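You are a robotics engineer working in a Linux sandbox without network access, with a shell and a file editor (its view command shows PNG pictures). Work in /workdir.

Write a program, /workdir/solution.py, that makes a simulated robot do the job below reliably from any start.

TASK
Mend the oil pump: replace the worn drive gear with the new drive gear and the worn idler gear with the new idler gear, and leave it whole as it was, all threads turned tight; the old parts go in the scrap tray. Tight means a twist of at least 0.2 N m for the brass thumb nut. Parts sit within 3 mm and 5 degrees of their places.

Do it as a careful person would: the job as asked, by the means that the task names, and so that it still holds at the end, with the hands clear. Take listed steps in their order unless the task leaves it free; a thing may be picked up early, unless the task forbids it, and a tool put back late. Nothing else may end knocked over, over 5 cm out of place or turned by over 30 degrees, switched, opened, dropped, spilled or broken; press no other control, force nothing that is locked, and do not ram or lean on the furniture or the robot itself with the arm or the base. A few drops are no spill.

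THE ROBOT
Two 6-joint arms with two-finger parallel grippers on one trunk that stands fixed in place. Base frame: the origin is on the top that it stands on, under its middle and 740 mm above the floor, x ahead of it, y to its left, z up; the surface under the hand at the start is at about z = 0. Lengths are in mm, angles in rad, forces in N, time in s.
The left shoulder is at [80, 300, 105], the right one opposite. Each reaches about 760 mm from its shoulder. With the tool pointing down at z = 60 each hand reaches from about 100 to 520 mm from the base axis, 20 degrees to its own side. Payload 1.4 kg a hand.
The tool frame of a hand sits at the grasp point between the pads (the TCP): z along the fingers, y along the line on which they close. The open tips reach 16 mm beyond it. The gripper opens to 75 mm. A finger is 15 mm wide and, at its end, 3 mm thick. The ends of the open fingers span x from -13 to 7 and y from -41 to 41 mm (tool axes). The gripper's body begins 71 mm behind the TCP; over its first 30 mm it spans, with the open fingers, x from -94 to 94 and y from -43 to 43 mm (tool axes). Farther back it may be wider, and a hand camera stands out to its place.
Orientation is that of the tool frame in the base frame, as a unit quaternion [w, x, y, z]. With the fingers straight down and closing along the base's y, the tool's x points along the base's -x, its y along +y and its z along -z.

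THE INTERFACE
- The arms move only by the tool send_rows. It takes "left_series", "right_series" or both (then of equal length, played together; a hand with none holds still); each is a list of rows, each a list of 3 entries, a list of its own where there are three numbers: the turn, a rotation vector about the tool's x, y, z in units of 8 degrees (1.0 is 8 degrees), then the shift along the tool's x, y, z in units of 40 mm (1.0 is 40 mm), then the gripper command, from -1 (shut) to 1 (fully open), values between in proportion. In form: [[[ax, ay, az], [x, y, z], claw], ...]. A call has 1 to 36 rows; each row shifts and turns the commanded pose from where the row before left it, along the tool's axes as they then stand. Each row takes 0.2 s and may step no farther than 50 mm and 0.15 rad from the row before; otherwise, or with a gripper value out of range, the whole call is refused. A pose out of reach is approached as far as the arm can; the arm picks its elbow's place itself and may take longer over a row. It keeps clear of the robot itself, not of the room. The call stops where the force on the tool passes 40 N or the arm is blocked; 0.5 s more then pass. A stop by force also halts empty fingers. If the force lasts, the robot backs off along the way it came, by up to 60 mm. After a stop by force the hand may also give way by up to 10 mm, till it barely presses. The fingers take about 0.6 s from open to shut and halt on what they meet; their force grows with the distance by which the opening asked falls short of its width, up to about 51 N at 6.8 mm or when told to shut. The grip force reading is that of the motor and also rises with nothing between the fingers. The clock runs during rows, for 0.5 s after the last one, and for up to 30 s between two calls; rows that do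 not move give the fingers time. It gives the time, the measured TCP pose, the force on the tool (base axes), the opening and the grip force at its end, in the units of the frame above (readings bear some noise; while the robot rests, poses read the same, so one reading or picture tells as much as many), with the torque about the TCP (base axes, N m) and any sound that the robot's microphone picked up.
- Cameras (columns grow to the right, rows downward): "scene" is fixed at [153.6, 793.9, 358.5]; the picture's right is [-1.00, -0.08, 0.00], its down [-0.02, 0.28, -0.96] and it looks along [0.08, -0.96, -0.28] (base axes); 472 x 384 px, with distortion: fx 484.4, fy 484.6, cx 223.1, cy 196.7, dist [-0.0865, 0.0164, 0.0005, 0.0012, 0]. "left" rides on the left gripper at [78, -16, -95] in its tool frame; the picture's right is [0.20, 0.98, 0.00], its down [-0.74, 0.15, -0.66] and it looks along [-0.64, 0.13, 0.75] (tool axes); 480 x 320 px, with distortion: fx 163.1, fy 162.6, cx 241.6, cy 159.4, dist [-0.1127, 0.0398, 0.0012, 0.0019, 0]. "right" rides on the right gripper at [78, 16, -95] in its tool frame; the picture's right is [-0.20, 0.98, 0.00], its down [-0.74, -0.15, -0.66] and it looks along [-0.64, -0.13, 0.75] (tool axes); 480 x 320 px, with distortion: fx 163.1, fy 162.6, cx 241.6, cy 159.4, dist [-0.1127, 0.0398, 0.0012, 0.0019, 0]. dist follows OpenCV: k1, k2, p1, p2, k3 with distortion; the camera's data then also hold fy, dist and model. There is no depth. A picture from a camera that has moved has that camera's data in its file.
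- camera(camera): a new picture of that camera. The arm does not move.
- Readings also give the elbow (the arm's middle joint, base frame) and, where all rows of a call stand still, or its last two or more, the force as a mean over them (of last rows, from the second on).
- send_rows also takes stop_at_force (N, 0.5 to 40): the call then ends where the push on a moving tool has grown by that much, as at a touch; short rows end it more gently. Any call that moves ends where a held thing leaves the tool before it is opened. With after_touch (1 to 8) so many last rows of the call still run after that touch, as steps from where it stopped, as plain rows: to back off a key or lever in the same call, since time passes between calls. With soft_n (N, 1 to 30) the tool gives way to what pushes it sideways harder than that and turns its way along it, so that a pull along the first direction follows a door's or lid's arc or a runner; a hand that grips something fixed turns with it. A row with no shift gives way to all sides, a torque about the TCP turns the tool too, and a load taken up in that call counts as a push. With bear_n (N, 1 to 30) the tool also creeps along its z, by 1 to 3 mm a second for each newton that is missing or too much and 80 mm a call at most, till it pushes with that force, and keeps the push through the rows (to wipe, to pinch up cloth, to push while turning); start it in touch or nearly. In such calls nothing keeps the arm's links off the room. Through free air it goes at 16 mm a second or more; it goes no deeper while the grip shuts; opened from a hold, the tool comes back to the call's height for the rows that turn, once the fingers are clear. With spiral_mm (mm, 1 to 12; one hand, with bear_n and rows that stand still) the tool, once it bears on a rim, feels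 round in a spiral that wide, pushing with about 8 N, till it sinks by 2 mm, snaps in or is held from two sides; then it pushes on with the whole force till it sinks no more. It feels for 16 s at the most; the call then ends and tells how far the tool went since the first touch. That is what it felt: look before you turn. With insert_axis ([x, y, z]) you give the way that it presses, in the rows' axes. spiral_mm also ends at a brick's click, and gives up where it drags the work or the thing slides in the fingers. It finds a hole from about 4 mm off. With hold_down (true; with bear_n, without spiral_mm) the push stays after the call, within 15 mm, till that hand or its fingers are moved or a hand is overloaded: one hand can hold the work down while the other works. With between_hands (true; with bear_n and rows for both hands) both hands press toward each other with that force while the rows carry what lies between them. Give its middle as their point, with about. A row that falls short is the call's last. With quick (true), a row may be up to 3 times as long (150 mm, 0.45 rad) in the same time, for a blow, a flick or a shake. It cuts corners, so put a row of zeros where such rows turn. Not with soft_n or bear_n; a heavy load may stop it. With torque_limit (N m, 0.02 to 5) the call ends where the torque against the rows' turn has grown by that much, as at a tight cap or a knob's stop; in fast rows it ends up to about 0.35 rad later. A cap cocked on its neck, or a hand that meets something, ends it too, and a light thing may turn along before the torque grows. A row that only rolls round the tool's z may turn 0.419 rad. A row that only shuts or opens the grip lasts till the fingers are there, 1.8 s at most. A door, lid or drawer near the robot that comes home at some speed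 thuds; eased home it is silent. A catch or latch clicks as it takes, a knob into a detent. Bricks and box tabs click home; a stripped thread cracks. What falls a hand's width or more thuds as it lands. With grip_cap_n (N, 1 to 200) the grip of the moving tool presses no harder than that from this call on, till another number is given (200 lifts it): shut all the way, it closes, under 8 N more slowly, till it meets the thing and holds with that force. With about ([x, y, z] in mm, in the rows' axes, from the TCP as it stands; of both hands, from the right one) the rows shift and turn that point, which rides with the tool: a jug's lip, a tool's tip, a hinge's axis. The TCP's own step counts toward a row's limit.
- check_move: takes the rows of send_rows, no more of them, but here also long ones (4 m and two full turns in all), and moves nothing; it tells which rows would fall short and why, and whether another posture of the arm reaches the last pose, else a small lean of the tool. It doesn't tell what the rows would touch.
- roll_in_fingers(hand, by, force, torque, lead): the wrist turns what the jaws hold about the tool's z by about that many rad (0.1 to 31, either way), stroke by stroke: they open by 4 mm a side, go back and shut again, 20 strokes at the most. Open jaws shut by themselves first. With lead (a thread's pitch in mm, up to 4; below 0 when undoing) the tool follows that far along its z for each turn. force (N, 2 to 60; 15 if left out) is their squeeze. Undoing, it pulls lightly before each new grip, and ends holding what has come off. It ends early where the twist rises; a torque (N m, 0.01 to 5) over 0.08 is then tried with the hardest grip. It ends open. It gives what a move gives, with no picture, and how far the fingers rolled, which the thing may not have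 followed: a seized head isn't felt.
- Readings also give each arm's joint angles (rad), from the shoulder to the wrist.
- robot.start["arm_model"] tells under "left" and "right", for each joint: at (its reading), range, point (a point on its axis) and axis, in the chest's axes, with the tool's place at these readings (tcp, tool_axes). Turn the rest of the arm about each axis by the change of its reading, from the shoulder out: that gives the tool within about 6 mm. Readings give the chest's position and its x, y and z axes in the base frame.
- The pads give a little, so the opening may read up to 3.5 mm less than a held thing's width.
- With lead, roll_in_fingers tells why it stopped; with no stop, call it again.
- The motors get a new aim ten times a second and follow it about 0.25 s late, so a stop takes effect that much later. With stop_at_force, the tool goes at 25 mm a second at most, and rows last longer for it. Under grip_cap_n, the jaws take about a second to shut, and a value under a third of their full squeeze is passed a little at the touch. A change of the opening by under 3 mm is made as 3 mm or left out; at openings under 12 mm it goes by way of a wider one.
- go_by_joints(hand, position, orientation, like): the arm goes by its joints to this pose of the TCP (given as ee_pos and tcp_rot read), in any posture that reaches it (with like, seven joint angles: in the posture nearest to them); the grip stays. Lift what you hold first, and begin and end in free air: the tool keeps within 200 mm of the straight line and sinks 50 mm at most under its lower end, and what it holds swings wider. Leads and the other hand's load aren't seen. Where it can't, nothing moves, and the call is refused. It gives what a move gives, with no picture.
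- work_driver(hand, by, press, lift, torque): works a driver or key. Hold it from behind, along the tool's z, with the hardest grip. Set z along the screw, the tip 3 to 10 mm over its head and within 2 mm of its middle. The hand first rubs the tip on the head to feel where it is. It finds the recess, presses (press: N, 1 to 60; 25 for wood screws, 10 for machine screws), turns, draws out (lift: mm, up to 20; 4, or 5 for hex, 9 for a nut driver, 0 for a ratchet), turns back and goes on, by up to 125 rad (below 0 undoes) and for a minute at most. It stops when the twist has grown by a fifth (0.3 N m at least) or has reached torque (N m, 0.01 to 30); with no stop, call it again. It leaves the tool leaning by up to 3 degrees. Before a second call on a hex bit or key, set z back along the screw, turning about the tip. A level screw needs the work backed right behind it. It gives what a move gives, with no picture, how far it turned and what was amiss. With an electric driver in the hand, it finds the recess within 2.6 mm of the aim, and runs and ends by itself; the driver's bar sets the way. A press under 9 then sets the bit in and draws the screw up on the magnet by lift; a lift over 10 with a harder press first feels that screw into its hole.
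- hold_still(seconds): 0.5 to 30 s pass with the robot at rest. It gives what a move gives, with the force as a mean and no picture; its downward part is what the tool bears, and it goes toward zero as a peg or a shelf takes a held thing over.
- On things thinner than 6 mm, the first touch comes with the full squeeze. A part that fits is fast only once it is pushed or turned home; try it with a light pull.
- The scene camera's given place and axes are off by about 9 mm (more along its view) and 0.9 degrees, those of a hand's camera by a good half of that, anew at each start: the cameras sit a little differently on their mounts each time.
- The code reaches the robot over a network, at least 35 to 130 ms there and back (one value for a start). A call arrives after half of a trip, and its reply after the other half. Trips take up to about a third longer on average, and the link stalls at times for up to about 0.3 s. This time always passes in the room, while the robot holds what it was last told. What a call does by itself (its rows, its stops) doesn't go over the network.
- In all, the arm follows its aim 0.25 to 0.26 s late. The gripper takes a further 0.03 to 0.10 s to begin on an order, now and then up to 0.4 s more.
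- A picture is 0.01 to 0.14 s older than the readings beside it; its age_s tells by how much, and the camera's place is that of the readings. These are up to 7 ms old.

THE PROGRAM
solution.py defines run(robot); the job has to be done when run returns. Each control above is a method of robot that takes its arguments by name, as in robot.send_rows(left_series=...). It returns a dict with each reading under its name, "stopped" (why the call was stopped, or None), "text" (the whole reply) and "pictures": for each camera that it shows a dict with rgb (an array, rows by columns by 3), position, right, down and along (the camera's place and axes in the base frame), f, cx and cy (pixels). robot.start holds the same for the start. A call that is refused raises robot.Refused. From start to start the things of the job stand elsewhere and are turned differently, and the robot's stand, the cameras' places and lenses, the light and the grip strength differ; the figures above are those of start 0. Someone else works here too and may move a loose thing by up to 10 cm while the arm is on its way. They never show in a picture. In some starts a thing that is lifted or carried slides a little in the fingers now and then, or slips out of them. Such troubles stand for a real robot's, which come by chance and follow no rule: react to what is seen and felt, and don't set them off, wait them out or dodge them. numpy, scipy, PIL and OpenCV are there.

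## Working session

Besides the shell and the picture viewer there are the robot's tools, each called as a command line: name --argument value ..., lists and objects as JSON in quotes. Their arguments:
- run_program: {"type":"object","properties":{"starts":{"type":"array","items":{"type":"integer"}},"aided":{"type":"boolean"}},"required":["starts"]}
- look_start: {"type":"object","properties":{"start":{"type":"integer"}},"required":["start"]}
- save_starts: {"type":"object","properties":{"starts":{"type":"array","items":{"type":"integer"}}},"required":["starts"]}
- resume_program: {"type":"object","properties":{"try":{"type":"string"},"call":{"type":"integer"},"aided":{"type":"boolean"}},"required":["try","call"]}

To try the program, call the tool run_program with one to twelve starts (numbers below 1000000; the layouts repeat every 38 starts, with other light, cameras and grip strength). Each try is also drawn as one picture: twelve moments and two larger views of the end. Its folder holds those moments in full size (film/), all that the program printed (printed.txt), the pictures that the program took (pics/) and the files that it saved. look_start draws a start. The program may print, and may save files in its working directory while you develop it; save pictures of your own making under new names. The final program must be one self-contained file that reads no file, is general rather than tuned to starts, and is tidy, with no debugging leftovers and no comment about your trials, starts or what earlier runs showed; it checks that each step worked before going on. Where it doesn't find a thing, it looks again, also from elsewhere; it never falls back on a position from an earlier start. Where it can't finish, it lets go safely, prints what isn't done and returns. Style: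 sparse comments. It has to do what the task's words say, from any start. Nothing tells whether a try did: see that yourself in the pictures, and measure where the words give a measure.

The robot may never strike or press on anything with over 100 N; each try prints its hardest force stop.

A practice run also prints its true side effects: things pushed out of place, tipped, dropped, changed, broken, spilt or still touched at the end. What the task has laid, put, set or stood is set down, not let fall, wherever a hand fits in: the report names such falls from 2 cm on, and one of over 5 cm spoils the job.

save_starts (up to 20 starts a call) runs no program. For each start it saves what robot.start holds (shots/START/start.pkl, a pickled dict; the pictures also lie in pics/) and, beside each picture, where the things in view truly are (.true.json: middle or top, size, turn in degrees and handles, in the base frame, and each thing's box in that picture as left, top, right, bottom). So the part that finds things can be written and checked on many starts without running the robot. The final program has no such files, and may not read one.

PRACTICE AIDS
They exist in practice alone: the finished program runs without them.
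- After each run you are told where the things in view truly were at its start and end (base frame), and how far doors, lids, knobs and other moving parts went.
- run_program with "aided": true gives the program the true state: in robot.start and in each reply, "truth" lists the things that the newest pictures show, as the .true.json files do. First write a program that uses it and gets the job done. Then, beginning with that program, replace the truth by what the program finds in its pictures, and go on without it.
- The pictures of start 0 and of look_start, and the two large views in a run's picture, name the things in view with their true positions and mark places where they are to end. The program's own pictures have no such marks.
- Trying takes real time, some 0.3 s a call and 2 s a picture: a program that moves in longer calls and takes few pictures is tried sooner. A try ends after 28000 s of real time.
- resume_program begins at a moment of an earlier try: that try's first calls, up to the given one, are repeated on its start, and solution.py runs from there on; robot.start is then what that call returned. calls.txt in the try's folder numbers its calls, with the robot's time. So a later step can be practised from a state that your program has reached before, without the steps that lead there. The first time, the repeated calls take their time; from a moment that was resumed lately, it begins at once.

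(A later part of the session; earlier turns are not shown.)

```bash
cd /workdir && cat src/d_arm.py src/e_parts.py src/f_search.py
```

```text
# ---------------------------------------------------------------- arms

SIDES = ("left", "right")
JOINTS = [0, 1, 3, 4, 5, 6]
DOWN = np.diag([-1.0, 1.0, -1.0])
OPEN = 75.0


def pointing(place, heading, lean=0.0):
    """A tool pose with the fingers down, the camera looking toward heading, the fingers leaning that way."""
    return frame(place, spin(heading) @ rot([0, -lean, 0]) @ DOWN)


class Chain:
    """An arm's joints."""

    def __init__(self, model, chest):
        self.rest, self.limits = np.array(model["at"])[JOINTS], np.array(model["range"])[JOINTS].T
        self.points, self.axes = np.array(model["point"])[JOINTS] + chest, unit(np.array(model["axis"])[JOINTS])
        u, _, v = np.linalg.svd(np.array(model["tool_axes"]).T)
        self.tool = frame(np.add(model["tcp"], chest), u @ v)
        self.foot = self.points[0] * [1, 1, 0]

    def links(self, q):
        """The tool's pose, and a point on and the direction of each joint's axis."""
        turned, moved, points, axes = np.eye(3), np.zeros(3), np.empty((6, 3)), np.empty((6, 3))
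        for i, angle in enumerate(q - self.rest):
            points[i], axes[i] = turned @ self.points[i] + moved, turned @ self.axes[i]
            turned = turned @ rot(self.axes[i] * angle)
            moved = points[i] - turned @ self.points[i]
        return frame(moved, turned) @ self.tool, points, axes

    def pose(self, q):
        return self.links(q)[0]

    def jacobian(self, q):
        pose, points, axes = self.links(q)
        return pose, np.vstack([np.cross(axes, pose[:3, 3] - points).T, axes.T])

    def seed(self, goal):
        wrist = apply(goal, apply(inv(self.tool), self.points[5])) - self.foot
        tool = self.points[5] - self.foot
        q = np.array([self.rest[0], 0.3, 1.4, 1.3, np.pi / 2, 0.0])
        q[0] += self.axes[0, 2] * wrap(np.arctan2(wrist[1], wrist[0]) - np.arctan2(tool[1], tool[0]))
        pose, _, axes = self.links(q)
        q[5] = axes[5, 2] * wrap(np.arctan2(*goal[1::-1, 1]) - np.arctan2(*pose[1::-1, 1]))
        return q

    def solve(self, goal, q=None, spare=0.005):
        """Joint angles for a pose. At the joints' limits the place is kept and the tool leans."""
        low, high = self.limits[0] + spare, self.limits[1] - spare
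        q = (self.seed(goal) if q is None else q).clip(low, high)
        weights = np.array([1, 1, 1, 20, 20, 20.0])
        for _ in range(40):
            pose, jacobian = self.jacobian(q)
            error, jacobian, free = gap(pose, goal) * weights, jacobian * weights[:, None], np.ones(6, bool)
            for _ in range(3):
                part = jacobian * free
                step = np.linalg.solve(part.T @ part + 0.5 * np.eye(6), part.T @ error)
                stuck = ((q <= low) & (step < 0)) | ((q >= high) & (step > 0))
                if not stuck.any():
                    break
                free &= ~stuck
            size = np.abs(step).max()
            q = (q + step * min(1, 0.3 / max(size, 1e-9))).clip(low, high)
            if size < 1e-4:
                break
        return q


class Shot(Picture):
    """A hand camera's picture. Its pose follows what is known of the arm."""

    def taken(self, arm):
        self.arm, self.q, self.width = arm, arm.q, arm.width
        return self.refresh()

    def refresh(self):
        self.tool = self.arm.pose_at(self.q)
        self.pose = self.tool @ self.arm.mount
        self.hand = [(Finger, self.tool @ at) for at in Finger.poses(self.width)]
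        return self


class Arm:
    """Moves one arm by true poses: it allows for the readings' errors and leads the joints over their friction."""

    DRAG = np.array([9, 4, 19, 27, 23, 21]) * 1e-3
    DRAG_BY_REACH = np.array([0, 7e-5, 0, 0, 0, 0])
    STIFFNESS = 85e3

    def __init__(self, robot, side):
        self.robot, self.side = robot, side
        self.chain = Chain(robot.start["arm_model"][side], np.array(robot.start["chest position"]))
        self.errors = np.zeros(6)
        self.tool_error = np.eye(4)
        self.trim, self.load = np.zeros((2, 6)), 0.0
        self.opening = OPEN
        self.q = self.chain.rest
        self.note(robot.start)
        self.aim, self.goal = self.chain.pose(self.q), self.q
        self.given_mount = inv(self.aim) @ Picture(robot.start["pictures"][side]).pose
        self.mount = self.given_mount

    def note(self, reply):
        self.reply = reply
        w, x, y, z = reply[self.side + "_tcp_rot"]
        read = frame(reply[self.side + "_ee_pos"], Rotation.from_quat([x, y, z, w]).as_matrix())
        angles = np.array(reply[self.side + "_joint angles"])[JOINTS]
        self.q = (self.chain.solve(read, angles, -0.1) + angles) / 2
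        self.width, self.force = reply[self.side + "_width"], np.array(reply[self.side + "_force"])
        self.twist = reply[self.side + "_torque"][2]
        return reply

    def pose_at(self, q):
        return self.chain.pose(q + self.errors) @ self.tool_error

    @property
    def pose(self):
        return self.pose_at(self.q)

    def solve(self, goal, q=None, spare=0.03):
        """Joint readings for a true pose."""
        q = self.chain.solve(goal @ inv(self.tool_error), None if q is None else q + self.errors, -0.1)
        for _ in range(2):
            read = self.chain.pose(q - self.errors)
            read[:3, 3] += goal[:3, 3] - self.pose_at(q - self.errors)[:3, 3]
            q = self.chain.solve(read, q - self.errors, spare) + self.errors
        return q - self.errors

    def reach(self, points):
        return norm((points - self.chain.foot)[..., :2], axis=-1)

    def bearing(self, point):
        return np.arctan2(*(point - self.chain.foot)[1::-1])

    def sweep(self, start, end, step):
        """Joint readings along a straight line of the joints."""
        distance = norm(gap(self.chain.pose(start), self.chain.pose(end))[:3])
        count = int(max(1.1 * distance / step, np.abs(end - start).max() / min(0.13, step / 120))) + 1
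        return list(np.linspace(start, end, count + 1)[1:])

    def line(self, start, end, step):
        """Joint readings along a straight line of the tool."""
        a, b = self.chain.pose(start)[:3, 3], self.chain.pose(end)[:3, 3]
        count = max(1, int(np.ceil(max(norm(b - a) / step, np.abs(end - start).max() / min(0.13, step / 80)))))
        path = []
        for share in np.arange(1, count) / count:
            q = start + share * (end - start)
            path.append(self.chain.solve(frame(a + share * (b - a), self.chain.pose(q)[:3, :3]), q, 0.02))
        return path + [end]

    def send(self, steps, **options):
        """Plays aims (poses) and openings (numbers). False if the robot stopped the call."""
        rows, longest = [], 3 if options.get("quick") else 1
        for aim in steps:
            if np.isscalar(aim):
                self.opening, aim = aim, self.aim
            step = gap(self.aim, aim)
            count = int(max(norm(step[:3]) / 49, norm(step[3:]) / 0.147) / longest) + 1
            for _ in range(count):
                shift, turn = step.reshape(2, 3) @ self.aim[:3, :3] / count
                rows.append([(turn / rad(8)).round(6).tolist(), (shift / 40).round(6).tolist(),
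                             2 * self.opening / OPEN - 1])
                self.aim = nudged(self.aim, step / count)
        for first in range(0, len(rows), 36):
            self.note(self.robot.send_rows(**{self.side + "_series": rows[first:first + 36]}, **options))
            if self.reply["stopped"] or "out of reach" in self.reply["text"]:
                reply, self.aim = self.reply, self.chain.pose(self.q)
                self.relax()
                self.reply = reply
                return False
        return True

    def aim_for(self, q, way=np.zeros(6)):
        """The aim that brings joints moving that way to rest at q."""
        lever = self.chain.jacobian(q)[1][2]
        lead = way * (self.DRAG + self.DRAG_BY_REACH * np.abs(lever)) + lever * self.load / self.STIFFNESS
        lead += np.select([way < 0, way > 0], self.trim, self.trim.mean(0))
        return self.chain.pose((q + lead).clip(self.chain.limits[0] + 0.004, self.chain.limits[1] - 0.004))

    def follow(self, path, learn=False, ease=True, **options):
        """Plays joint readings and openings, then eases the aim to where no joint creeps."""
        begin, at, way, steps = self.q, self.q, np.zeros(6), []
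        for q in path:
            if np.isscalar(q):
                steps.append(q)
                continue
            moving = np.abs(q - at) > 0.0012
            way, at, self.goal = np.where(moving, np.sign(q - at), way), np.where(moving, q, at), q
            steps.append(self.aim_for(at, way))
        if ease:
            steps += [steps[-1], self.aim_for(self.goal)]
        done = self.send(steps, **options)
        if done and learn:
            far = np.abs(self.q - begin) > 0.02
            self.trim += 0.15 * (self.goal - self.q).clip(-0.006, 0.006) * np.array([way < 0, way > 0]) * far
        return done

    def through(self, poses, step, start=None):
        """Joint readings along straight lines through true poses."""
        path = [self.q if start is None else start]
        for pose in poses:
            near = norm(gap(self.pose_at(path[-1]), pose)[3:]) < 0.8
            path += self.line(path[-1], self.solve(pose, path[-1] if near else None), step)
        return path[1:]

    def move(self, goal, step=40.0, **options):
        return self.follow(self.through([goal], step), learn=True, **options)

    def press(self, poses, step=2.0, **options):
        """Moves through poses that may lie beyond what the tool touches."""
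        return self.follow(self.through(poses, step), ease=False, **options)

    def settle(self, goal, within, point=(0, 0, 0), rise=6.0):
        """Comes down to a pose until a point of the tool is close. Returns the shift that the goal needed."""
        shift = np.zeros(3)
        for attempt in range(5):
            if attempt:
                shift -= 0.7 * miss.clip(-4, 4)
                self.move(shifted(goal, shift + rise * UP), 8)
            self.move(shifted(goal, shift), 5)
            miss = apply(self.pose, point) - apply(goal, point)
            if norm(miss * [1, 1, 0.5]) < within:
                break
        return shift

    def relax(self):
        """Sets the aim anew to where the arm is."""
        for aim in (self.aim_for(self.q), self.chain.pose(self.q)):
            x, y, z, w = Rotation.from_matrix(aim[:3, :3]).as_quat()
            try:
                self.note(self.robot.go_by_joints(hand=self.side, position=aim[:3, 3].tolist(), orientation=[w, x, y, z],
                                                  like=list(self.reply[self.side + "_joint angles"])))
            except self.robot.Refused:
                continue
            self.aim = aim
            return

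    def grip(self, opening, **options):
        return self.send([opening], **options)

    def look(self):
        shot = Shot(self.robot.camera(camera=self.side)["pictures"][self.side])
        self.q = self.chain.solve(shot.pose @ inv(self.given_mount), self.q, -0.1)
        return shot.taken(self)

    def links(self, q, count=6):
        """Balls (centre, radius) round the arm from its foot up to a joint."""
        joints = self.chain.links(q + self.errors)[1][:count]
        return np.vstack([beads(a, b, 45, 45) for a, b in zip([self.chain.foot, *joints], joints)])

    def find_mount(self, openings=(OPEN, 45.0, 20.0)):
        """Finds where the camera truly sits from the fingers in its picture."""
        pictures = []
        for opening in openings:
            self.grip(opening)
            pictures.append((self.look(), self.width))
            pictures[-1][0].pose = self.given_mount
        steps = np.arange(-18, 18.1, 1.5)
        shifts, score = np.array(list(itertools.product(steps, repeat=3))), 0
        for picture, width in pictures:
            edges = Finger.outline(width, picture.eye)[::4]
            normals, pixels = edges.in_picture(picture)[1], picture.project(edges.points + shifts[:, None])
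            light = np.ascontiguousarray(picture.maps[..., 0])
            rise = picture.read(pixels + 2 * normals, light) - picture.read(pixels - 2 * normals, light)
            score += rise.clip(-0.2, 0.4).mean(1)
        views = [(p, lambda pose, p=p, w=w: Finger.outline(w, apply(inv(pose), p.eye))) for p, w in pictures]
        fit = fit_edges(frame(shifts[score.argmax()]), views, spread_of(6, 0.5))
        self.mount = inv(fit.pose) @ self.given_mount
        return fit.support


class Survey:
    """A Kalman filter for the pump's place and both arms' reading errors, fed by fits of the pump.

    Each arm has lasting joint errors, a tool error, and joint errors that hold only near one posture.
    """

    LOCAL = np.array([2.5, 2, 2, 2.5, 2.5, 2.5]) * 1e-3

    def __init__(self, arms, pump, doubt=25.0):
        self.arms = arms
        self.first = {arm: 3 + 18 * i for i, arm in enumerate(arms)}
        self.postures = {arm: arm.q for arm in arms}
        self.state = np.r_[pump[:2, 3], yaw_of(pump), np.zeros(36)]
        one = np.r_[np.full(6, 0.025), 1.0, 1.0, 1.5, 0.005, 0.01, 0.005, self.LOCAL]
        self.spread = np.diag(np.r_[doubt, doubt, doubt / 200, one, one] ** 2)

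    @property
    def pose(self):
        return upright([*self.state[:2], 0], self.state[2])

    def publish(self):
        for arm, i in self.first.items():
            arm.errors = self.state[i:i + 6] + self.state[i + 12:i + 18]
            arm.tool_error = nudged(np.eye(4), self.state[i + 6:i + 12])

    def age(self, arm, q):
        keep = np.exp(-0.02 - norm(q - self.postures[arm]) / 0.7)
        self.postures[arm] = q
        local = np.arange(12, 18) + self.first[arm]
        self.state[local] *= keep
        self.spread[local] *= keep
        self.spread[:, local] *= keep
        self.spread[local, local] += (1 - keep ** 2) * self.LOCAL ** 2
        self.publish()

    def slopes(self, shot):
        """How the pump's apparent pose changes with the state."""
        pose, jacobian = shot.arm.chain.jacobian(shot.q + shot.arm.errors)
        carry = -np.eye(6)
        carry[:3, 3:] = cross_matrix(self.pose[:3, 3] - pose[:3, 3])
        slopes, i = np.zeros((6, len(self.state))), self.first[shot.arm]
        slopes[:, i:i + 18] = carry @ np.c_[jacobian, np.kron(np.eye(2), pose[:3, :3]), jacobian]
        slopes[[0, 1, 5], [0, 1, 2]] = 1
        return slopes

    def sight(self, shot, parts, others=(), least=0.5):
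        """Fits the pump in a shot and learns from it. Returns the share of its edges that were found."""
        self.age(shot.arm, shot.q)
        slopes = self.slopes(shot.refresh())
        expected = slopes @ self.spread @ slopes.T
        doubt, view = np.sqrt(expected.diagonal()[:3].max()), view_of(shot, parts, others)
        guess, reaches = self.pose, (5, 4, 3, 2, 1.5, 1.5)
        if doubt > 2.5:
            guess, reaches = slide(guess, view, min(3 * doubt, 45)), (8, 7, 6) + reaches
        fit = fit_edges(guess, [view], 4 * expected + spread_of(2, 0.5), reaches)
        if fit.count < 80:
            return 0.0
        if fit.support > least:
            gain = self.spread @ slopes.T @ inv(expected + inv(fit.information + inv(spread_of(50, 20))))
            self.state += gain @ gap(self.pose, fit.pose)
            self.spread -= gain @ slopes @ self.spread
            self.spread = (self.spread + self.spread.T) / 2
            self.publish()
            shot.refresh()
        return fit.support


# ---------------------------------------------------------------- the pump's parts

STUDS = (62.0, -62.0)
BORES = {"drive": 16.0, "idler": -16.0}
LENGTHS = {"drive": 68.0, "idler": 49.0}
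GEAR_SEAT, DECK, NUT_SEAT, STUD_TOP = 35.0, 69.0, 87.2, 97.0
STUB, GEAR_FACE, TOOTH, PITCH = 10.0, 33.7, np.pi / 5, 1.25
BODY = hull(*(disc(27, 0, y) for y in BORES.values()), *(disc(12, 0, y) for y in STUDS))
BOLTS = [(x, y) for x in (-38.55, 38.55) for y in (-83.35, 83.35)]


def pocket_rim(y):
    edges = rim(disc(19.15, 0, y), DECK, DARK_IN, 1.5)
    return edges[edges.points[:, 1] / y > 0.03]


def gear_shape(length):
    flank = np.array([[12.05, 2.5], [15.5, 2.0], [18.8, 0.75]])
    tooth = np.vstack([flank * [1, -1], flank[::-1]])
    teeth = np.vstack([tooth @ spin(k * TOOTH)[:2, :2].T for k in range(10)])
    shaft = Shape([(disc(5.5), GEAR_FACE, length - 0.7, ANY)], spacing=1.2)
    return [(Shape([(teeth, STUB, GEAR_FACE, ANY), (disc(5.5), 0, STUB, ANY)], spacing=1.2), np.eye(4)),
            (shaft, np.eye(4))]


PLATE = Shape([(box(-49.5, 49.5, -94.05, 94.05), 1.3, 7.9, YELLOW_IN)] + [(disc(5.5, *at), 8, 13, None) for at in BOLTS],
              [rim(box(-47.6, -37.05, -35.3, 35.3), 8.1, YELLOW_OUT)]
              + [rim(disc(7.47, *at), 9.15, YELLOW_OUT, 1.5) for at in BOLTS], spacing=2.5)
HOUSING = Shape([(BODY, 8, DECK, None), (box(-50, 0, -10, 10), 20, 44, None), (box(0, 80, -6, 6), 15, 44, None),
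                 (disc(24, 75), 10, 16, None)] + [(disc(4, 0, y), DECK, STUD_TOP, None) for y in STUDS],
                [rim(BODY, DECK)] + [pocket_rim(y) for y in BORES.values()],
                [(disc(19.2, 0, y), GEAR_SEAT + STUB) for y in BORES.values()])
PUMP = [(PLATE, np.eye(4)), (HOUSING, np.eye(4))]
COVER = [(Shape([(BODY, 0, 10.2, ANY)] + [(disc(12.4, 0, y), 10.2, 18.2, ANY) for y in BORES.values()]
                + [(disc(10.5, 0, y), 10.2, 18.2, ANY) for y in STUDS],
                [rim(disc(7.1, 0, BORES["idler"]), 18.5, YELLOW_IN, 1), rim(disc(6.1, 0, BORES["drive"]), 18.2, ANY, 1)]
                + [rim(disc(4.45, 0, y), 18.2, ANY, 1) for y in STUDS], spacing=2.0), np.eye(4))]
NUT = [(Shape([(disc(13.55), 6.45, 16, BRASS), (disc(8), 0, 6.45, ANY)],
              [rim(disc(4.0), z, DARK_IN, 1) for z in (-0.1, 16)], spacing=1.2), np.eye(4))]
GEARS = {kind: gear_shape(length) for kind, length in LENGTHS.items()}


def placed(parts, pose):
    return [(shape, pose @ inner) for shape, inner in parts]


CLOSED = PUMP + placed(COVER, frame([0, 0, DECK])) + [placed(NUT, frame([0, y, NUT_SEAT]))[0] for y in STUDS]
TRAY = [(Shape([(box(-75, 75, -65, 65), 0, 30, RED_IN)], holes=[(box(-70, 70, -60, 60), 4)], spacing=3.0), np.eye(4))]
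LEAFLET = [(Shape([(np.array([[0, 0], [205, 0], [150, 270], [137, 270.0]]), -220, 220, None)]),
            frame(axes=rot([np.pi / 2, 0, 0])))]
POLE = [(Shape([(disc(54, -2), 0, 45, None), (disc(42, -2), 45, 80, None), (disc(30, -15), 80, 130, None),
                (disc(25, -40), 130, 250, None)]), np.eye(4))]
PINCH = np.array([-1.0, 0.0, 7.0])

# hold: height over the foot that the pads' point PINCH is put at; like: the least likeness at which it counts as seen;
# tilts: how it can rest on the bench; stages: tilts by which it is righted; perches: rests in the pump (y, z)
Kind = namedtuple("Kind", "parts hold width opening weight like tilts stages perches")
IN_POCKETS = list(itertools.product(BORES.values(), (GEAR_SEAT, DECK - STUB)))
ON_STUD = list(itertools.product(STUDS, (NUT_SEAT, 92, STUD_TOP)))
ON_STUDS = [(0, z) for z in (DECK, 78, 88, STUD_TOP)]
KINDS = {"nut": Kind(NUT, 12.5, 27.0, 52.0, 0.6, 0.48, (0, 180, 90, 49), (0, 22, 95, 105), ON_STUD),
         "cover": Kind(COVER, 11.5, 54.0, OPEN, 2.0, 0.3, (0, 180), (0,), ON_STUDS),
         "drive": Kind(GEARS["drive"], 46.0, 11.0, 52.0, 1.7, 0.19, (0, 110, 90, 38), (0, 88), IN_POCKETS),
         "idler": Kind(GEARS["idler"], 45.5, 11.0, 52.0, 1.6, 0.19, (0, 90, 128, 38), (0, 88), IN_POCKETS),
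         "tray": Kind(TRAY, 0.0, 0.0, 0.0, 0.0, 0.45, (0,), (0,), [])}


class Thing:
    """A loose thing. Its pose is that of its foot and rides on an anchor (pump, tray or arm), if it has one."""

    def __init__(self, name, kind, seat=None):
        self.name, self.kind, self.seat = name, kind, seat
        vars(self).update(KINDS[kind]._asdict())
        self.cloud = np.vstack([shape.cloud for shape, _ in self.parts])
        self.anchor, self.local, self.lost = None, np.eye(4), True
        self.misses, self.long_shaft = [], 0.0

    @property
    def pose(self):
        return self.local if self.anchor is None else self.anchor.pose @ self.local

    @property
    def shapes(self):
        return placed(self.parts, self.pose)

    @property
    def tilted(self):
        return self.pose[2, 2] < 0.95

    @property
    def middle(self):
        return np.array([0, 0, 22.0 if self.kind in GEARS else 10.0])

    def set(self, pose, anchor=None):
        self.anchor, self.lost = anchor, False
        self.local = pose if anchor is None else inv(anchor.pose) @ pose

    def lose(self):
        self.set(self.pose)
        self.lost = True

    def floor(self, pose):
        return apply(pose, self.cloud)[:, 2].min()

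    def resting(self, place, axes):
        """The pose with these axes in which the middle is over a place and the lowest point level with it."""
        return frame([*(place[:2] - axes[:2] @ self.middle), place[2] - self.floor(frame(axes=axes))], axes)

    def turns(self, pose):
        return np.arange(16) * np.pi / 8 if abs(pose[2, 2]) > 0.95 and self.kind != "cover" else (0.0, np.pi)

    def grasp(self, turn, lean, pose=None):
        """A tool pose that takes the thing. For one on its side, turn and lean count toward its foot."""
        pose = self.pose if pose is None else pose
        if self.kind == "cover":
            turn += np.arctan2(*pose[1::-1, 1])
        elif abs(pose[2, 2]) < 0.95:
            turn, lean = turn + np.arctan2(*-pose[1::-1, 2]), lean * np.cos(turn)
        tool = pointing(apply(pose, self.hold * UP), turn, lean) @ frame(-PINCH)
        return shifted(tool, max(self.floor(pose) + 2.5 - apply(tool, Finger.TIP)[:, 2].min(), 0) * UP)


# ---------------------------------------------------------------- finding things on the bench

CELL = 4.0
BENCH = grid(np.arange(-80, 620, CELL), np.arange(-600, 601, CELL), [0])[:, :, 0]


def from_above(shots, z, measure):
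    """A measure of each shot over the bench's cells at a height; NaN where the shot doesn't show the cell."""
    layers = []
    for shot in shots:
        pixels = shot.project(BENCH + z * UP)
        shown = shot.shows(pixels, 5) & (shot.read(pixels, shot.free) > 0.9) & (norm(BENCH - shot.eye, axis=2) < 560)
        layers.append(np.where(shown, shot.read(pixels, measure(shot).astype(np.float32)), np.nan))
    return np.array(layers)


def apart(place):
    return norm((BENCH - place)[..., :2], axis=2)


def peaks(score, count, distance):
    """The highest cells, some distance apart."""
    score, found = score.copy(), []
    for _ in range(count):
        cell = np.unravel_index(score.argmax(), score.shape)
        found.append(cell)
        score[apart(BENCH[cell]) < distance] = score.min()
    return found


def matches(share, pattern, yaws):
    """Poses at which a pattern (a function of x and y in its own frame) fits a map of the bench, best first."""
    steps, scores = np.arange(-280, 281, CELL), []
    for yaw in yaws:
        kernel = pattern(*np.moveaxis(grid(steps, steps) @ spin(yaw)[:2, :2], 2, 0))
        scores.append(cv2.filter2D(share, -1, kernel / (kernel > 0).sum(), borderType=cv2.BORDER_CONSTANT))
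    best, turn = np.max(scores, 0), np.argmax(scores, 0)
    return [upright(BENCH[cell], yaws[turn[cell]]) for cell in peaks(best, 3, 60) if best[cell] > 0.08]


def slabs(shots, z, colour, length, width):
    """Likely poses of a coloured rectangle."""

    def pattern(x, y):
        outside = np.maximum(np.abs(x) - length / 2, np.abs(y) - width / 2)
        return (outside < 0) - 0.7 * (np.abs(outside - 16) < 12)

    layers = from_above(shots, z, colour)
    return matches(np.nansum(layers, 0) / (np.isfinite(layers).sum(0) + 1), pattern, rad(np.arange(-90, 90, 6)))


def tint(shot, channel, least):
    """Where a shot is that much more yellow (1) or red (2) than its middling colour."""
    values = shot.maps[..., channel]
    return ((values - np.median(values) - least) / 0.15 + 0.5).clip(0, 1)


def yellow(shot):
    return tint(shot, 1, 0.5) * (1 - tint(shot, 2, 0.75))


def red(shot):
    return tint(shot, 2, 0.8)


def texture(shot):
    light = shot.maps[..., 0]
    detail = np.abs(cv2.GaussianBlur(light, (0, 0), 0.8) - cv2.GaussianBlur(light, (0, 0), 2.0))
    detail = cv2.GaussianBlur(detail, (0, 0), 3.0)
    return ((detail - np.percentile(detail, 20)) / 0.04).clip(0, 1)


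def colour(shot):
    tints = cv2.GaussianBlur(shot.maps[..., 1:], (0, 0), 1.0)
    return (norm(tints - np.median(tints, (0, 1)), axis=2) / 0.4 - 0.3).clip(0, 1)


def in_all(shots, z, measure):
    """The least that any shot shows of a measure at each cell, so that what only hides the cell drops out."""
    return np.fmin.reduce(from_above(shots, z, measure))


def footprint(shapes, margin=0.0):
    """The bench's cells under shapes."""
    mask = np.zeros(BENCH.shape[:2], np.uint8)
    for shape, pose in shapes:
        for side, *ends in shape.solids:
            cells = (apply(pose, np.vstack([side.points + z * UP for z in ends])) - BENCH[0, 0])[:, 1::-1] / CELL
            cv2.fillConvexPoly(mask, hull(cells).round().astype(np.int32), 1)
    return room_round(mask > 0) <= margin


def room_round(taken):
    return CELL * cv2.distanceTransform((~taken).astype(np.uint8), cv2.DIST_L2, 5)


def blobs(share, radius):
    steps = np.arange(-30, 31) * CELL
    kernel = norm(grid(steps, steps), axis=2) <= radius
    return cv2.filter2D(np.nan_to_num(share), -1, kernel / kernel.sum())


def find_leaflet(shots):
    """The pose of the middle of the leaflet's front foot, x pointing behind it."""

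    def pattern(x, y):
        outside = np.maximum(-x, np.abs(y) - 212)
        return ((outside < 0) - 2.0 * (outside > 0) * (outside < 36)) * (x < 90)

    share = np.nan_to_num(3 * in_all(shots, 0, texture)).clip(0, 1) * (BENCH[..., 0] > 130)
    return matches(share, pattern, rad(np.arange(-45, 46, 3)))[:1]


def survey_pump(arms, shots):
    """Finds the pump in the shots and learns the arms' errors from it."""

    def attempt(pose):
        survey = Survey(arms, pose)
        survey.publish()
        size = [len(view_of(shot.refresh(), CLOSED)[1](pose)) / norm(shot.eye - pose[:3, 3]) for shot in shots]
        return survey, sum(max(survey.sight(shots[i], CLOSED) - 0.45, 0) for i in np.argsort(size)[::-1])

    for pose in slabs(shots, 8, yellow, 99, 188):
        tries = [attempt(pose @ upright([0, 0, 0], turn)) for turn in (0, np.pi)]
        survey, score = max(tries, key=lambda pair: pair[1])
        if score > 0.4:
            survey.publish()
            for shot in shots:
                shot.refresh()
            return survey
    return None


def guesses(thing, place, tilt):
    """Poses in which a thing may rest at a place."""
    flat = tilt % 180 == 0
    yaws = [0.0] if flat and thing.kind != "cover" else rad(np.arange(0, 360, 10))
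    spins = np.linspace(0, TOOTH, 4 if flat else 2, endpoint=False) if thing.kind in GEARS else [0.0]
    return [thing.resting(place, spin(yaw) @ rot([0, rad(tilt), 0]) @ spin(own))
            for yaw, own in itertools.product(yaws, spins)]


def fit_resting(pose, view, doubt):
    """Fits a thing that rests on something level, its place known to about doubt."""
    tipped, turn = abs(pose[2, 2]) < 0.95, min(1.5 * doubt, 5)
    spread = spread_of([doubt, doubt, min(doubt, 3)], [0.5 + 1.5 * tipped, 0.5 + 1.5 * tipped, turn])
    spread[3:, 3:] += tipped * np.outer(pose[:3, 2], pose[:3, 2]) * rad(turn) ** 2
    if doubt > 3:
        pose = slide(pose, view, 2.5 * doubt)
    return fit_edges(pose, [view], spread, (3, 2.5, 2, 1.5, 1.5))


def recognise(thing, place, shots, others, tilt):
    """How well two shots are explained as this thing near a place, and its pose."""
    views = [view_of(shot, thing.parts, others) for shot in shots]
    tries = [(likeness(pose, view), pose) for guess in guesses(thing, place, tilt)
             for view in views for pose in [slide(guess, view, 25)]]
    results = []
    for _, guess in sorted(tries, key=lambda pair: -pair[0])[:6]:
        poses = [fit_resting(slide(guess, view, 15), view, 3).pose for view in views]
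        split = norm(apply(poses[0], thing.middle)[:2] - apply(poses[-1], thing.middle)[:2])
        results.append((np.mean(list(map(likeness, poses, views))) - 0.01 * max(split - 10, 0), poses[-1]))
    return max(results, key=lambda pair: pair[0])
```

```bash
cd /workdir && cat src/g_shop.py src/h_finding.py
```

```text
# ---------------------------------------------------------------- the workplace, and moving about in it

VANTAGES = [(200, 300, -60), (210, 300, 0), (220, 250, 55), (230, 170, 100), (190, 110, 150), (260, 90, 25)]


class Workplace:
    """Knows where things are, and takes the hands from place to place without touching them."""

    def __init__(self, robot):
        self.robot = robot
        self.arms = [Arm(robot, side) for side in SIDES]
        self.survey, self.fixtures = None, list(POLE)
        self.plain = self.busy = None
        self.tray = Thing("scrap tray", "tray")
        self.things, self.active = [self.tray], None

    def held_by(self, arm):
        return next((thing for thing in self.things if thing.anchor is arm), None)

    def shapes(self, *but):
        """Everything that is known, as (shape, pose)."""
        loose = [shape for thing in self.things if thing not in but and not thing.lost for shape in thing.shapes]
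        return self.fixtures + loose + (placed(PUMP, self.survey.pose) if self.survey and "pump" not in but else [])

    def other(self, arm):
        return self.arms[1 - self.arms.index(arm)]

    def room(self, arm, q, balls, shapes):
        """The least distance from balls that ride on the tool to shapes, the bench and the arms."""
        balls = carried(arm.pose_at(q), balls)
        least = (balls[:, 2] - balls[:, 3]).min()
        for shape, pose in shapes:
            local = apply(inv(pose), balls[:, :3])
            near = norm(np.maximum(shape.low - local, local - shape.high).clip(0), axis=1) - balls[:, 3] < 40
            if near.any():
                least = min(least, (shape.distance(local[near]) - balls[near, 3]).min())
        other = self.other(arm)
        for links, near in ((arm.links(q, 3), balls[balls[:, 3] < 40]), (other.links(self.home(other)) + [0, 0, 0, 20], balls)):
            least = min(least, (norm(near[:, None, :3] - links[:, :3], axis=2) - near[:, 3:] - links[:, 3]).min())
        return min(least, 40.0)

    def cost(self, arm, poses, opening, shapes):
        """How awkward tool poses are for an arm; endless where it can't take them or would touch something."""
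        costs, q = [], None
        for pose in poses:
            q = arm.solve(pose, q)
            miss = gap(arm.pose_at(q), pose)
            if norm(miss[:3]) > 1.5 or norm(miss[3:]) > 0.015 or arm.reach(pose[:3, 3]) < 130:
                return np.inf
            room = self.room(arm, q, hand_balls(opening), shapes)
            if room < 1:
                return np.inf
            spare = np.abs(q - arm.chain.limits).min()
            costs.append(12 / (room + 3) + 0.04 / spare + 0.1 * q[5] ** 2 + (arm.reach(pose[:3, 3]) / 400) ** 2)
        return np.mean(costs)

    @lru_cache
    def home(self, arm):
        outward = np.sign(arm.chain.foot[1]) * rad(45)
        return arm.solve(pointing(arm.chain.foot + spin(outward) @ [180, 0, 170], outward))

    def use(self, arm):
        """Sends the other arm out of this one's way."""
        if self.active is not None and self.active is not arm:
            self.cross(self.active, self.home(self.active))
        self.active = arm

    def travel(self, arm, goal):
        self.use(arm)
        self.cross(arm, arm.solve(goal))

    def cross(self, arm, end):
        """Goes up, across and down to joint readings, high enough to clear things that may have been moved."""
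        held = self.held_by(arm)
        balls, shapes = hand_balls(round(arm.width)), self.shapes(held)
        if held:
            balls = np.vstack([balls, np.c_[apply(held.local, held.cloud), np.zeros(len(held.cloud))]])

        def shunted(q, floor, reach):
            pose = arm.pose_at(q)
            out = (pose[:3, 3] - arm.chain.foot) * [1, 1, 0]
            by = UP * max(floor - carried(pose, balls)[:, 2].min(), 0) - unit(out) * max(norm(out) - reach, 0)
            return arm.solve(shifted(pose, by), q)

        def route(floor, reach):
            corners = [shunted(arm.q, floor, np.inf), shunted(arm.q, floor, reach),
                       shunted(end, floor, reach), shunted(end, floor, np.inf)]
            path = [q for a, b in zip(corners, corners[1:]) for q in arm.sweep(a, b, 15)]
            return min(self.room(arm, q, balls, shapes) for q in path), corners

        step = gap(arm.pose, arm.pose_at(end))
        floors = ([0] if norm(step[:2]) < 30 and norm(step[3:]) < 0.3 else []) + [85, 105, 125, 145]
        best = -np.inf, None
        for reach, floor in itertools.product((np.inf, 320, 240), floors):
            best = max(best, route(floor, reach), key=lambda pair: pair[0])
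            if best[0] > 15:
                break
        room, corners = best
        if room < 2:
            raise Trouble("no free way for the " + arm.side + " hand")
        path = arm.line(arm.q, corners[0], 25) + corners[:1]
        path += [q for a, b in zip(corners, corners[1:]) if np.abs(a - b).max() > 0.002 for q in arm.sweep(a, b, 40)]
        self.must(arm, arm.follow(path + corners[-1:] + arm.line(corners[-1], end, 25), learn=True))

    def must(self, arm, done):
        if not done:
            raise Trouble(f"the {arm.side} arm was stopped: {arm.reply['stopped'] or 'out of reach'}")

    def shoot(self, arm):
        """A shot that also knows where the robot hides the bench."""
        shot = arm.look()
        balls = [carried(each.pose, hand_balls(round(each.width))) for each in self.arms]
        shot.free = shot.uncovered(np.vstack(balls + [each.links(each.q) for each in self.arms]))
        return shot

    def look_round(self, aside=0.0):
        """Shots of the whole bench by both hands."""
        shots = []
        for arm in self.arms:
            self.use(arm)
            side = np.sign(arm.chain.foot[1])
            arm.grip(OPEN)
            for x, y, heading in VANTAGES:
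                goal = pointing([x, side * y, 160], -side * (rad(heading) - aside), -0.1)
                self.travel(arm, goal)
                shots.append(self.shoot(arm))
        return shots

    def look_at(self, point, count, height=110):
        """Shots of a point on the bench from several sides."""
        options, shapes = [], self.shapes()
        for arm, (back, z, lean), turn in itertools.product(
                self.arms, [(10, 0, 0), (30, 25, 0), (50, 0, 0.25), (110, 15, 0.2), (170, 25, 0.2)],
                np.arange(-1.6, 1.7, 0.4)):
            heading = arm.bearing(point) + turn
            pose = pointing(point * [1, 1, 0] + spin(heading) @ [-back, 0, height + z], heading, lean)
            cost = self.cost(arm, [pose, shifted(pose, -12 * UP)], OPEN, shapes)
            if cost < np.inf:
                eye, round_it = (pose @ arm.mount)[:3, 3], point * [1, 1, 0] + np.c_[disc(16)[::6], np.full(8, 22)]
                covered = np.any([hidden(round_it, eye, *shape) for shape in placed(PUMP, self.survey.pose)], 0)
                options.append([cost + norm(eye - point) / 60 + 4 * covered.mean() + 0.3 * (arm is not self.active),
                                arm, heading, pose])
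        shots = []
        while options and len(shots) < count:
            _, arm, heading, pose = options.pop(np.argmin([option[0] for option in options]))
            with suppress(Trouble):
                self.travel(arm, pose)
                arm.grip(OPEN)
                shots.append(self.shoot(arm))
            for option in options:
                option[0] += 3 * max(1 - abs(wrap(option[2] - heading)), 0) + 2 * (option[1] is not arm)
        return shots

    def known(self, shapes):
        """The bench's cells under the robot and these shapes."""
        bases = (np.abs(BENCH[..., 0] - 60) < 50) & (np.abs(np.abs(BENCH[..., 1]) - 300) < 115)
        return bases | footprint(shapes, 5)

    def spots(self, thing, arms):
        """Free places on the bench for a thing that suit these arms, best first."""
        space = room_round(~self.plain | self.known(self.shapes(thing)))
        radius = 50 if thing.kind == "cover" else 18
        reach = np.array([arm.reach(BENCH) for arm in arms])
        score = (space - radius).clip(None, 55) - 0.08 * apart(self.survey.pose[:3, 3])
        score -= 0.4 * (np.abs(reach - 260) - 50).clip(0).sum(0) + 0.6 * (130 - BENCH[..., 0]).clip(0)
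        score -= 1000 * (space < min(radius + 12, 40))
        return [BENCH[cell] for cell in peaks(score, 8, 30) if score[cell] > -500], space


# ---------------------------------------------------------------- keeping track of things

class Finding(Workplace):
    """Corrects what is known by looking, and searches for what is lost."""

    def sight_pump(self, shot, *but):
        """Corrects an arm's readings by a shot of the pump."""
        fitted = [thing for thing in self.things if thing.anchor is self.survey and thing.kind not in GEARS
                  and thing not in but]
        parts = PUMP + [shape for thing in fitted for shape in placed(thing.parts, thing.local)]
        self.survey.sight(shot, parts, self.shapes("pump", *fitted))
        return shot

    def sight(self, arm, thing, doubt):
        """Corrects a thing's pose by a look at it."""
        shot = arm.look()
        if thing.anchor is self.survey:
            return self.sight_pump(shot)
        view = view_of(shot, thing.parts, self.shapes(thing))
        pose = fit_resting(thing.pose, view, doubt).pose
        if likeness(pose, view) < thing.like:
            self.miss(thing, f"the {thing.name} is not where it was")
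        thing.set(pose, thing.anchor)
        self.sight_shaft(thing, shot)

    def sight_shaft(self, gear, shot):
        """Adds up the signs that a gear has the drive gear's long shaft."""
        if gear.kind in GEARS:
            others = self.shapes(gear) + gear.shapes[:1]
            long, short = (likeness(gear.pose, view_of(shot, parts[1:], others)) for parts in GEARS.values())
            gear.long_shaft += long - short - 0.05

    def sight_held(self, shot):
        """Corrects a held thing's pose in the fingers."""
        thing = self.held_by(shot.arm)
        self.must(shot.arm, True)
        view, axes = view_of(shot, thing.parts, self.shapes(thing)), np.kron(np.eye(2), shot.tool[:3, :3])
        fit = fit_edges(thing.pose, [view], axes @ spread_of([1.2, 0.5, 0.8], [0.5, 1.2, 1.5]) @ axes.T, (3, 2, 1.5, 1.5))
        best = likeness(fit.pose, view), fit.pose
        if best[0] < thing.like + 0.3:
            for tip in (0, -0.15, 0.15):
                guess = slide(nudged(thing.pose, axes @ [0, 0, 0, 0, tip, 0]), view, 8)
                pose = fit_edges(guess, [view], axes @ spread_of([2, 0.7, 3], [1, 5, 3]) @ axes.T).pose
                best = max(best, (likeness(pose, view) - 0.08, pose), key=lambda pair: pair[0])
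        if best[0] > thing.like:
            thing.set(best[1], shot.arm)

    def must(self, arm, done):
        thing = self.held_by(arm)
        if thing and arm.width < thing.width - 6:
            thing.lose()
            arm.load = 0.0
            raise Trouble(f"the {thing.name} slipped out")
        super().must(arm, done)

    def miss(self, thing, why):
        thing.lose()
        thing.misses.append(apply(thing.pose, thing.middle))
        raise Trouble(why)

    def find(self, *wanted):
        """Looks for lost things: round where the first was last seen, if anywhere, then all over the bench."""
        last = apply(wanted[0].pose, wanted[0].middle) if wanted[0].pose[:3, 3].any() else None
        for aside in (0.0, 0.4, -0.4):
            if last is not None and norm((last - self.survey.pose[:3, 3])[:2]) < 110:
                self.search_pump(wanted[0], last)
            if last is not None and wanted[0].lost:
                self.search(wanted, self.look_at(last, 3, 135), last)
            if any(thing.lost for thing in wanted):
                self.search(wanted, self.look_round(aside), last)
            if not any(thing.lost for thing in wanted):
                return
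        raise Trouble("cannot find the " + " or the ".join(thing.name for thing in wanted if thing.lost))

    def taken(self):
        return self.known([shape for shape in self.shapes(self.tray) if shape[0] is not PLATE])

    def promise(self, thing, shots):
        """A map of the bench that is high where the shots show something like a thing."""
        z, radius, weight = {"nut": (12, 12, 1), "cover": (12, 40, 2)}.get(thing.kind, (20, 14, 1))
        if thing.kind == "nut":
            hue = in_all(shots, z, yellow)
        elif thing.name.startswith("worn"):
            hue = in_all(shots, z, colour) * (1 - in_all(shots, z, yellow))
        else:
            hue = 1 - in_all(shots, z, colour)
        share = in_all(shots, z, texture) * hue * ~self.taken()
        return weight * (blobs(share, radius) - 0.7 * blobs(share, 2.8 * radius))

    def search(self, wanted, shots, last=None):
        """Takes a close look at each place where the shots show something like a wanted thing."""
        first = next(thing for thing in wanted if thing.lost)
        if first.kind == "tray":
            return self.search_tray(shots)
        score = self.promise(first, shots)
        score *= (np.min([arm.reach(BENCH) for arm in self.arms], 0) < 540) & (BENCH[..., 0] > -45)
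        rank, doubtful = score.copy(), []
        if last is not None:
            rank *= (1 - 0.6 * self.busy) / (1 + (apart(last) / 150) ** 2)
        for place in first.misses:
            rank *= np.where(apart(place) < 20, 0.4, 1)
        for cell in peaks(rank, 5, 40):
            missing = [thing for thing in wanted if thing.lost]
            if missing and score[cell] > 0.1 and not self.taken()[cell]:
                first.misses.append(BENCH[cell])
                doubtful += self.identify(missing, BENCH[cell])
                self.accept(doubtful, 0.12)
        self.accept(doubtful, 0.03)

    def accept(self, finds, least):
        for margin, thing, pose, shot in sorted(finds, key=lambda row: -row[0]):
            if margin > least and thing.lost and not self.mistaken(thing, pose):
                thing.set(pose)
                self.sight_shaft(thing, shot)

    def level(self, cell):
        floors = [(8.0, placed(PUMP[:1], self.survey.pose)), (4.0, [] if self.tray.lost else self.tray.shapes)]
        return next((z for z, shapes in floors if footprint(shapes)[cell]), 0.0)

    def search_tray(self, shots):
        for pose in slabs(shots, 15, red, 150, 130)[:1]:
            self.tray.set(pose)
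            for shot in self.look_at(pose[:3, 3], 1, 135):
                view = view_of(shot, TRAY, self.shapes(self.tray))
                fits = [fit_resting(pose @ upright([0, 0, 0], turn), view, 10) for turn in (0, np.pi / 2)]
                self.tray.set(max(fits, key=lambda fit: fit.support).pose)

    def search_pump(self, thing, near):
        """Looks whether a thing has come to rest in a pocket or on a stud."""
        middle = (near + self.survey.pose[:3, 3]) / 2
        views = [view_of(self.sight_pump(shot), thing.parts, self.shapes()) for shot in self.look_at(middle, 2, 150)]
        best = thing.like + 0.1, None
        for (y, z), yaw in itertools.product(thing.perches, np.arange(4 if thing.kind in GEARS else 1) * TOOTH / 4):
            pose = fit_edges(self.survey.pose @ upright([0, y, z], yaw), views, spread_of([0.7, 0.7, 4], [2, 2, 5])).pose
            if views and not self.mistaken(thing, pose):
                best = max(best, (np.mean([likeness(pose, view) for view in views]), pose), key=lambda pair: pair[0])
        if best[1] is not None:
            thing.set(best[1], self.survey)

    def mistaken(self, thing, pose):
        """Whether a known thing that looks much the same is at that pose."""
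        return any(norm(apply(other.pose, other.middle)[:2] - apply(pose, thing.middle)[:2]) < 27 for other in self.things
                   if not other.lost and (other.kind == thing.kind or {other.kind, thing.kind} == set(GEARS)))

    def identify(self, wanted, place):
        """What a close look at a place may show: (likeness to spare, thing, pose, shot)."""
        shots, finds = self.look_at(place, 2), []
        if not shots:
            return finds
        score = self.promise(wanted[0], shots) * (apart(place) < 35)
        cell, = peaks(score, 1, 0)
        for tilt in zip(*(thing.tilts for thing in wanted)) if score[cell] > 0.05 else ():
            for thing, degrees in zip(wanted, tilt):
                like, pose = recognise(thing, BENCH[cell] + self.level(cell) * UP, shots, self.shapes(), degrees)
                finds.append((like - thing.like - 0.12 * (degrees % 180 > 0), thing, pose, shots[-1]))
            if wanted[0].kind in GEARS and max(row[0] for row in finds) > 0.12:
                break
        return finds
```

```bash
cd /workdir && cat src/i_handling.py
```

```text
# ---------------------------------------------------------------- taking and putting

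Grasp = namedtuple("Grasp", "cost arm turn lean")
LEANS = (0.0, 0.2, 0.4)
RIGHTING = (0.6, 0.8, 0.4, -0.4, -0.6)


class Handling(Finding):
    """Takes loose things up and sets them down."""

    def opening(self, thing):
        if thing.anchor is self.survey:
            return min(thing.width + (14 if thing.kind == "nut" else 17 if thing.kind in GEARS else 25), OPEN)
        return thing.opening

    def grasp_cost(self, thing, pose, arm, turn, lean, rises=(3, 22)):
        tool = shifted(thing.grasp(turn, lean, pose), max(-thing.floor(pose), 0) * UP)
        return self.cost(arm, [shifted(tool, z * UP) for z in rises], self.opening(thing), self.shapes(thing)) + abs(lean)

    def grasps(self, thing, pose, arms, leans):
        """The ways to take a thing at a pose, best first."""
        found = [Grasp(self.grasp_cost(thing, pose, *way), *way) for way in itertools.product(arms, thing.turns(pose), leans)]
        return sorted((grasp for grasp in found if grasp.cost < np.inf), key=lambda grasp: grasp.cost)

    def choose(self, thing, leans, after):
        """The grasp that suits best, with after(arm, the thing's pose in the tool) as the cost of what follows."""
        best, tried = Grasp(np.inf, None, 0, 0), set()
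        for grasp in self.grasps(thing, thing.pose, self.arms, leans):
            sort = grasp.arm, grasp.lean, grasp.turn * (len(thing.turns(thing.pose)) == 2)
            if sort not in tried and grasp.cost < best.cost - 0.5:
                tried.add(sort)
                cost = grasp.cost + after(grasp.arm, inv(thing.grasp(grasp.turn, grasp.lean)) @ thing.pose)
                best = min(best, grasp._replace(cost=cost), key=lambda each: each.cost)
        return best if best.arm else None

    def close_on(self, thing, grasp):
        """Brings the open fingers round a thing, looking on the way, and shuts them."""
        arm, inside = grasp.arm, thing.anchor is self.survey

        def tool(rise):
            return shifted(thing.grasp(grasp.turn, grasp.lean), rise * UP)

        self.travel(arm, tool(45))
        arm.grip(self.opening(thing))
        self.sight(arm, thing, 8)
        if self.grasp_cost(thing, thing.pose, arm, grasp.turn, grasp.lean, [5]) == np.inf:
            raise Trouble(f"the {thing.name} needs another grasp")
        arm.relax()
        self.must(arm, arm.move(tool(24), 8))
        self.sight(arm, thing, 4)
        for _ in range(3):
            arm.settle(tool(0), 1.5 if inside else 1.2, PINCH)
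            self.sight(arm, thing, 2)
            if (np.abs(apply(inv(arm.pose) @ tool(0), PINCH) - PINCH) < (2.0, 3.0, 2.5)).all():
                break
        else:
            raise Trouble(f"cannot bring the fingers round the {thing.name}")
        self.must(arm, arm.grip(0.0))
        if abs(arm.width - thing.width + 0.5) > 3.5:
            self.miss(thing, f"the fingers did not close on the {thing.name}")

    def lift(self, arm, thing, height):
        held = inv(arm.pose) @ thing.pose
        held[1, 3] -= apply(held, thing.hold * UP)[1]
        thing.set(arm.pose @ held, arm)
        arm.load, thing.misses = thing.weight, []
        self.must(arm, arm.move(shifted(arm.pose, height * UP), 5))
        self.sight_held(arm.look())

    def fetch(self, thing, after, leans=LEANS):
        """Takes a thing up with a grasp that suits what follows. If there is none, rights it or hands it over."""
        for _ in range(7):
            if thing.lost:
                self.find(thing)
            grasp = None if thing.tilted else self.choose(thing, leans, after)
            if grasp:
                height = DECK + 8 - thing.pose[2, 3] if thing.kind in GEARS and thing.anchor is self.survey else 36
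                self.close_on(thing, grasp)
                self.lift(grasp.arm, thing, height)
                return grasp.arm
            self.improve(thing, after, leans)
        raise Trouble(f"cannot get the {thing.name} ready")

    def improve(self, thing, after, leans):
        """Moves a thing to where it is better to take: more upright, or else turned, or to the other arm."""
        standing, tilt = upright(thing.pose[:3, 3]), tilt_of(thing.pose)
        takers = [arm for arm in self.arms
                  if any(after(arm, inv(thing.grasp(0, lean, standing)) @ standing) < np.inf for lean in leans)]
        plans = [(LEANS, 0.0, takers)]
        if thing.tilted:
            plans = [(RIGHTING, stage, arms) for stage in rad(thing.stages) if stage < tilt - 0.2
                     for arms in ([takers, self.arms] if len(takers) == 1 else [self.arms])]
            plans.append(((0.0, 0.3, -0.3, -0.6), tilt, self.arms))
        for first, stage, arms in plans:
            def then(pose):
                if stage < 0.5:
                    pose = upright(pose[:3, 3] * [1, 1, 0], yaw_of(pose))
                ways = self.grasps(thing, pose, arms, leans[:2] if stage < 0.5 else RIGHTING[:1])
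                return ways[0].cost if ways else np.inf

            def placing(arm, held):
                return self.placing(thing, arm, held, stage, [arm] + [each for each in arms if arm not in arms], then)

            grasp = self.choose(thing, first, lambda arm, held: placing(arm, held)[0])
            if grasp:
                self.close_on(thing, grasp)
                self.lift(grasp.arm, thing, 42)
                return self.put(grasp.arm, placing(grasp.arm, thing.local)[1])
        self.miss(thing, f"cannot reach the {thing.name}")

    def placing(self, thing, arm, held, tilt, arms, then=lambda pose: 0.0):
        """The cost and the pose of the best way to set a held thing down on the bench at a tilt."""
        (spots, space), shapes = self.spots(thing, arms), self.shapes(thing)
        axes = DOWN @ held[:3, :3]
        axes = rot(unit(np.cross(axes[:, 2], UP) + [0, 1e-6, 0]) * (tilt_of(axes) - tilt)) @ axes
        facing = (frame(axes=axes) @ inv(held))[:3, 1]
        best = np.inf, None
        for rank, spot in enumerate(spots):
            options = []
            for turn in np.arange(-1.8, 1.9, 0.45):
                yaw = arm.bearing(spot) + turn + np.pi / 2 - np.arctan2(facing[1], facing[0])
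                pose = thing.resting(spot, spin(yaw) @ axes)
                cells = ((apply(pose, thing.cloud) - BENCH[0, 0])[:, :2] / CELL).round().astype(int)
                free = space[tuple(cells.clip(0, np.array(space.shape) - 1).T)].min()
                tools = [shifted(pose @ inv(held), z * UP) for z in (1, 30)]
                if free > 6:
                    options.append((self.cost(arm, tools, thing.opening, shapes) + 20 / free + 0.2 * rank, pose))
            for cost, pose in sorted(options, key=lambda pair: pair[0])[:4]:
                if cost < best[0] - 1:
                    best = min(best, (cost + then(pose), pose), key=lambda pair: pair[0])
            if best[0] < np.inf and rank >= 2:
                break
        return best

    def park(self, arm):
        """Sets the held thing down on the bench, upright if the grasp allows."""
        thing = self.held_by(arm)
        tilts = [*rad(thing.stages), tilt_of(DOWN @ thing.local[:3, :3])]
        poses = (self.placing(thing, arm, thing.local, tilt, [arm])[1] for tilt in tilts)
        self.put(arm, next((pose for pose in poses if pose is not None), None))

    def put(self, arm, pose, anchor=None):
        """Sets the held thing down at a pose, feeling for what it is to stand on."""
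        thing = self.held_by(arm)
        if pose is None:
            raise Trouble(f"no place to set the {thing.name} down")

        def tool(rise):
            return shifted(pose @ inv(thing.local), rise * UP)

        self.plain &= apart(pose[:3, 3]) > 6
        self.travel(arm, tool(36))
        self.sight_held(arm.look())
        self.must(arm, arm.move(tool(10), 8))
        for depth in (8, 14, 20, 26):
            self.must(arm, arm.press([tool(-depth)], 3))
            if thing.pose[2, 3] - pose[2, 3] + depth > 5:
                break
        self.let_go(arm, anchor, 40)
        if thing.tilted:
            thing.lose()
        elif anchor is None:
            self.sight(arm, thing, 4)

    def let_go(self, arm, anchor, rise):
        thing, arm.load = self.held_by(arm), 0.0
        arm.relax()
        thing.set(thing.pose, anchor)
        arm.grip(self.opening(thing))
        self.must(arm, arm.move(shifted(arm.pose, rise * UP), 6))
```

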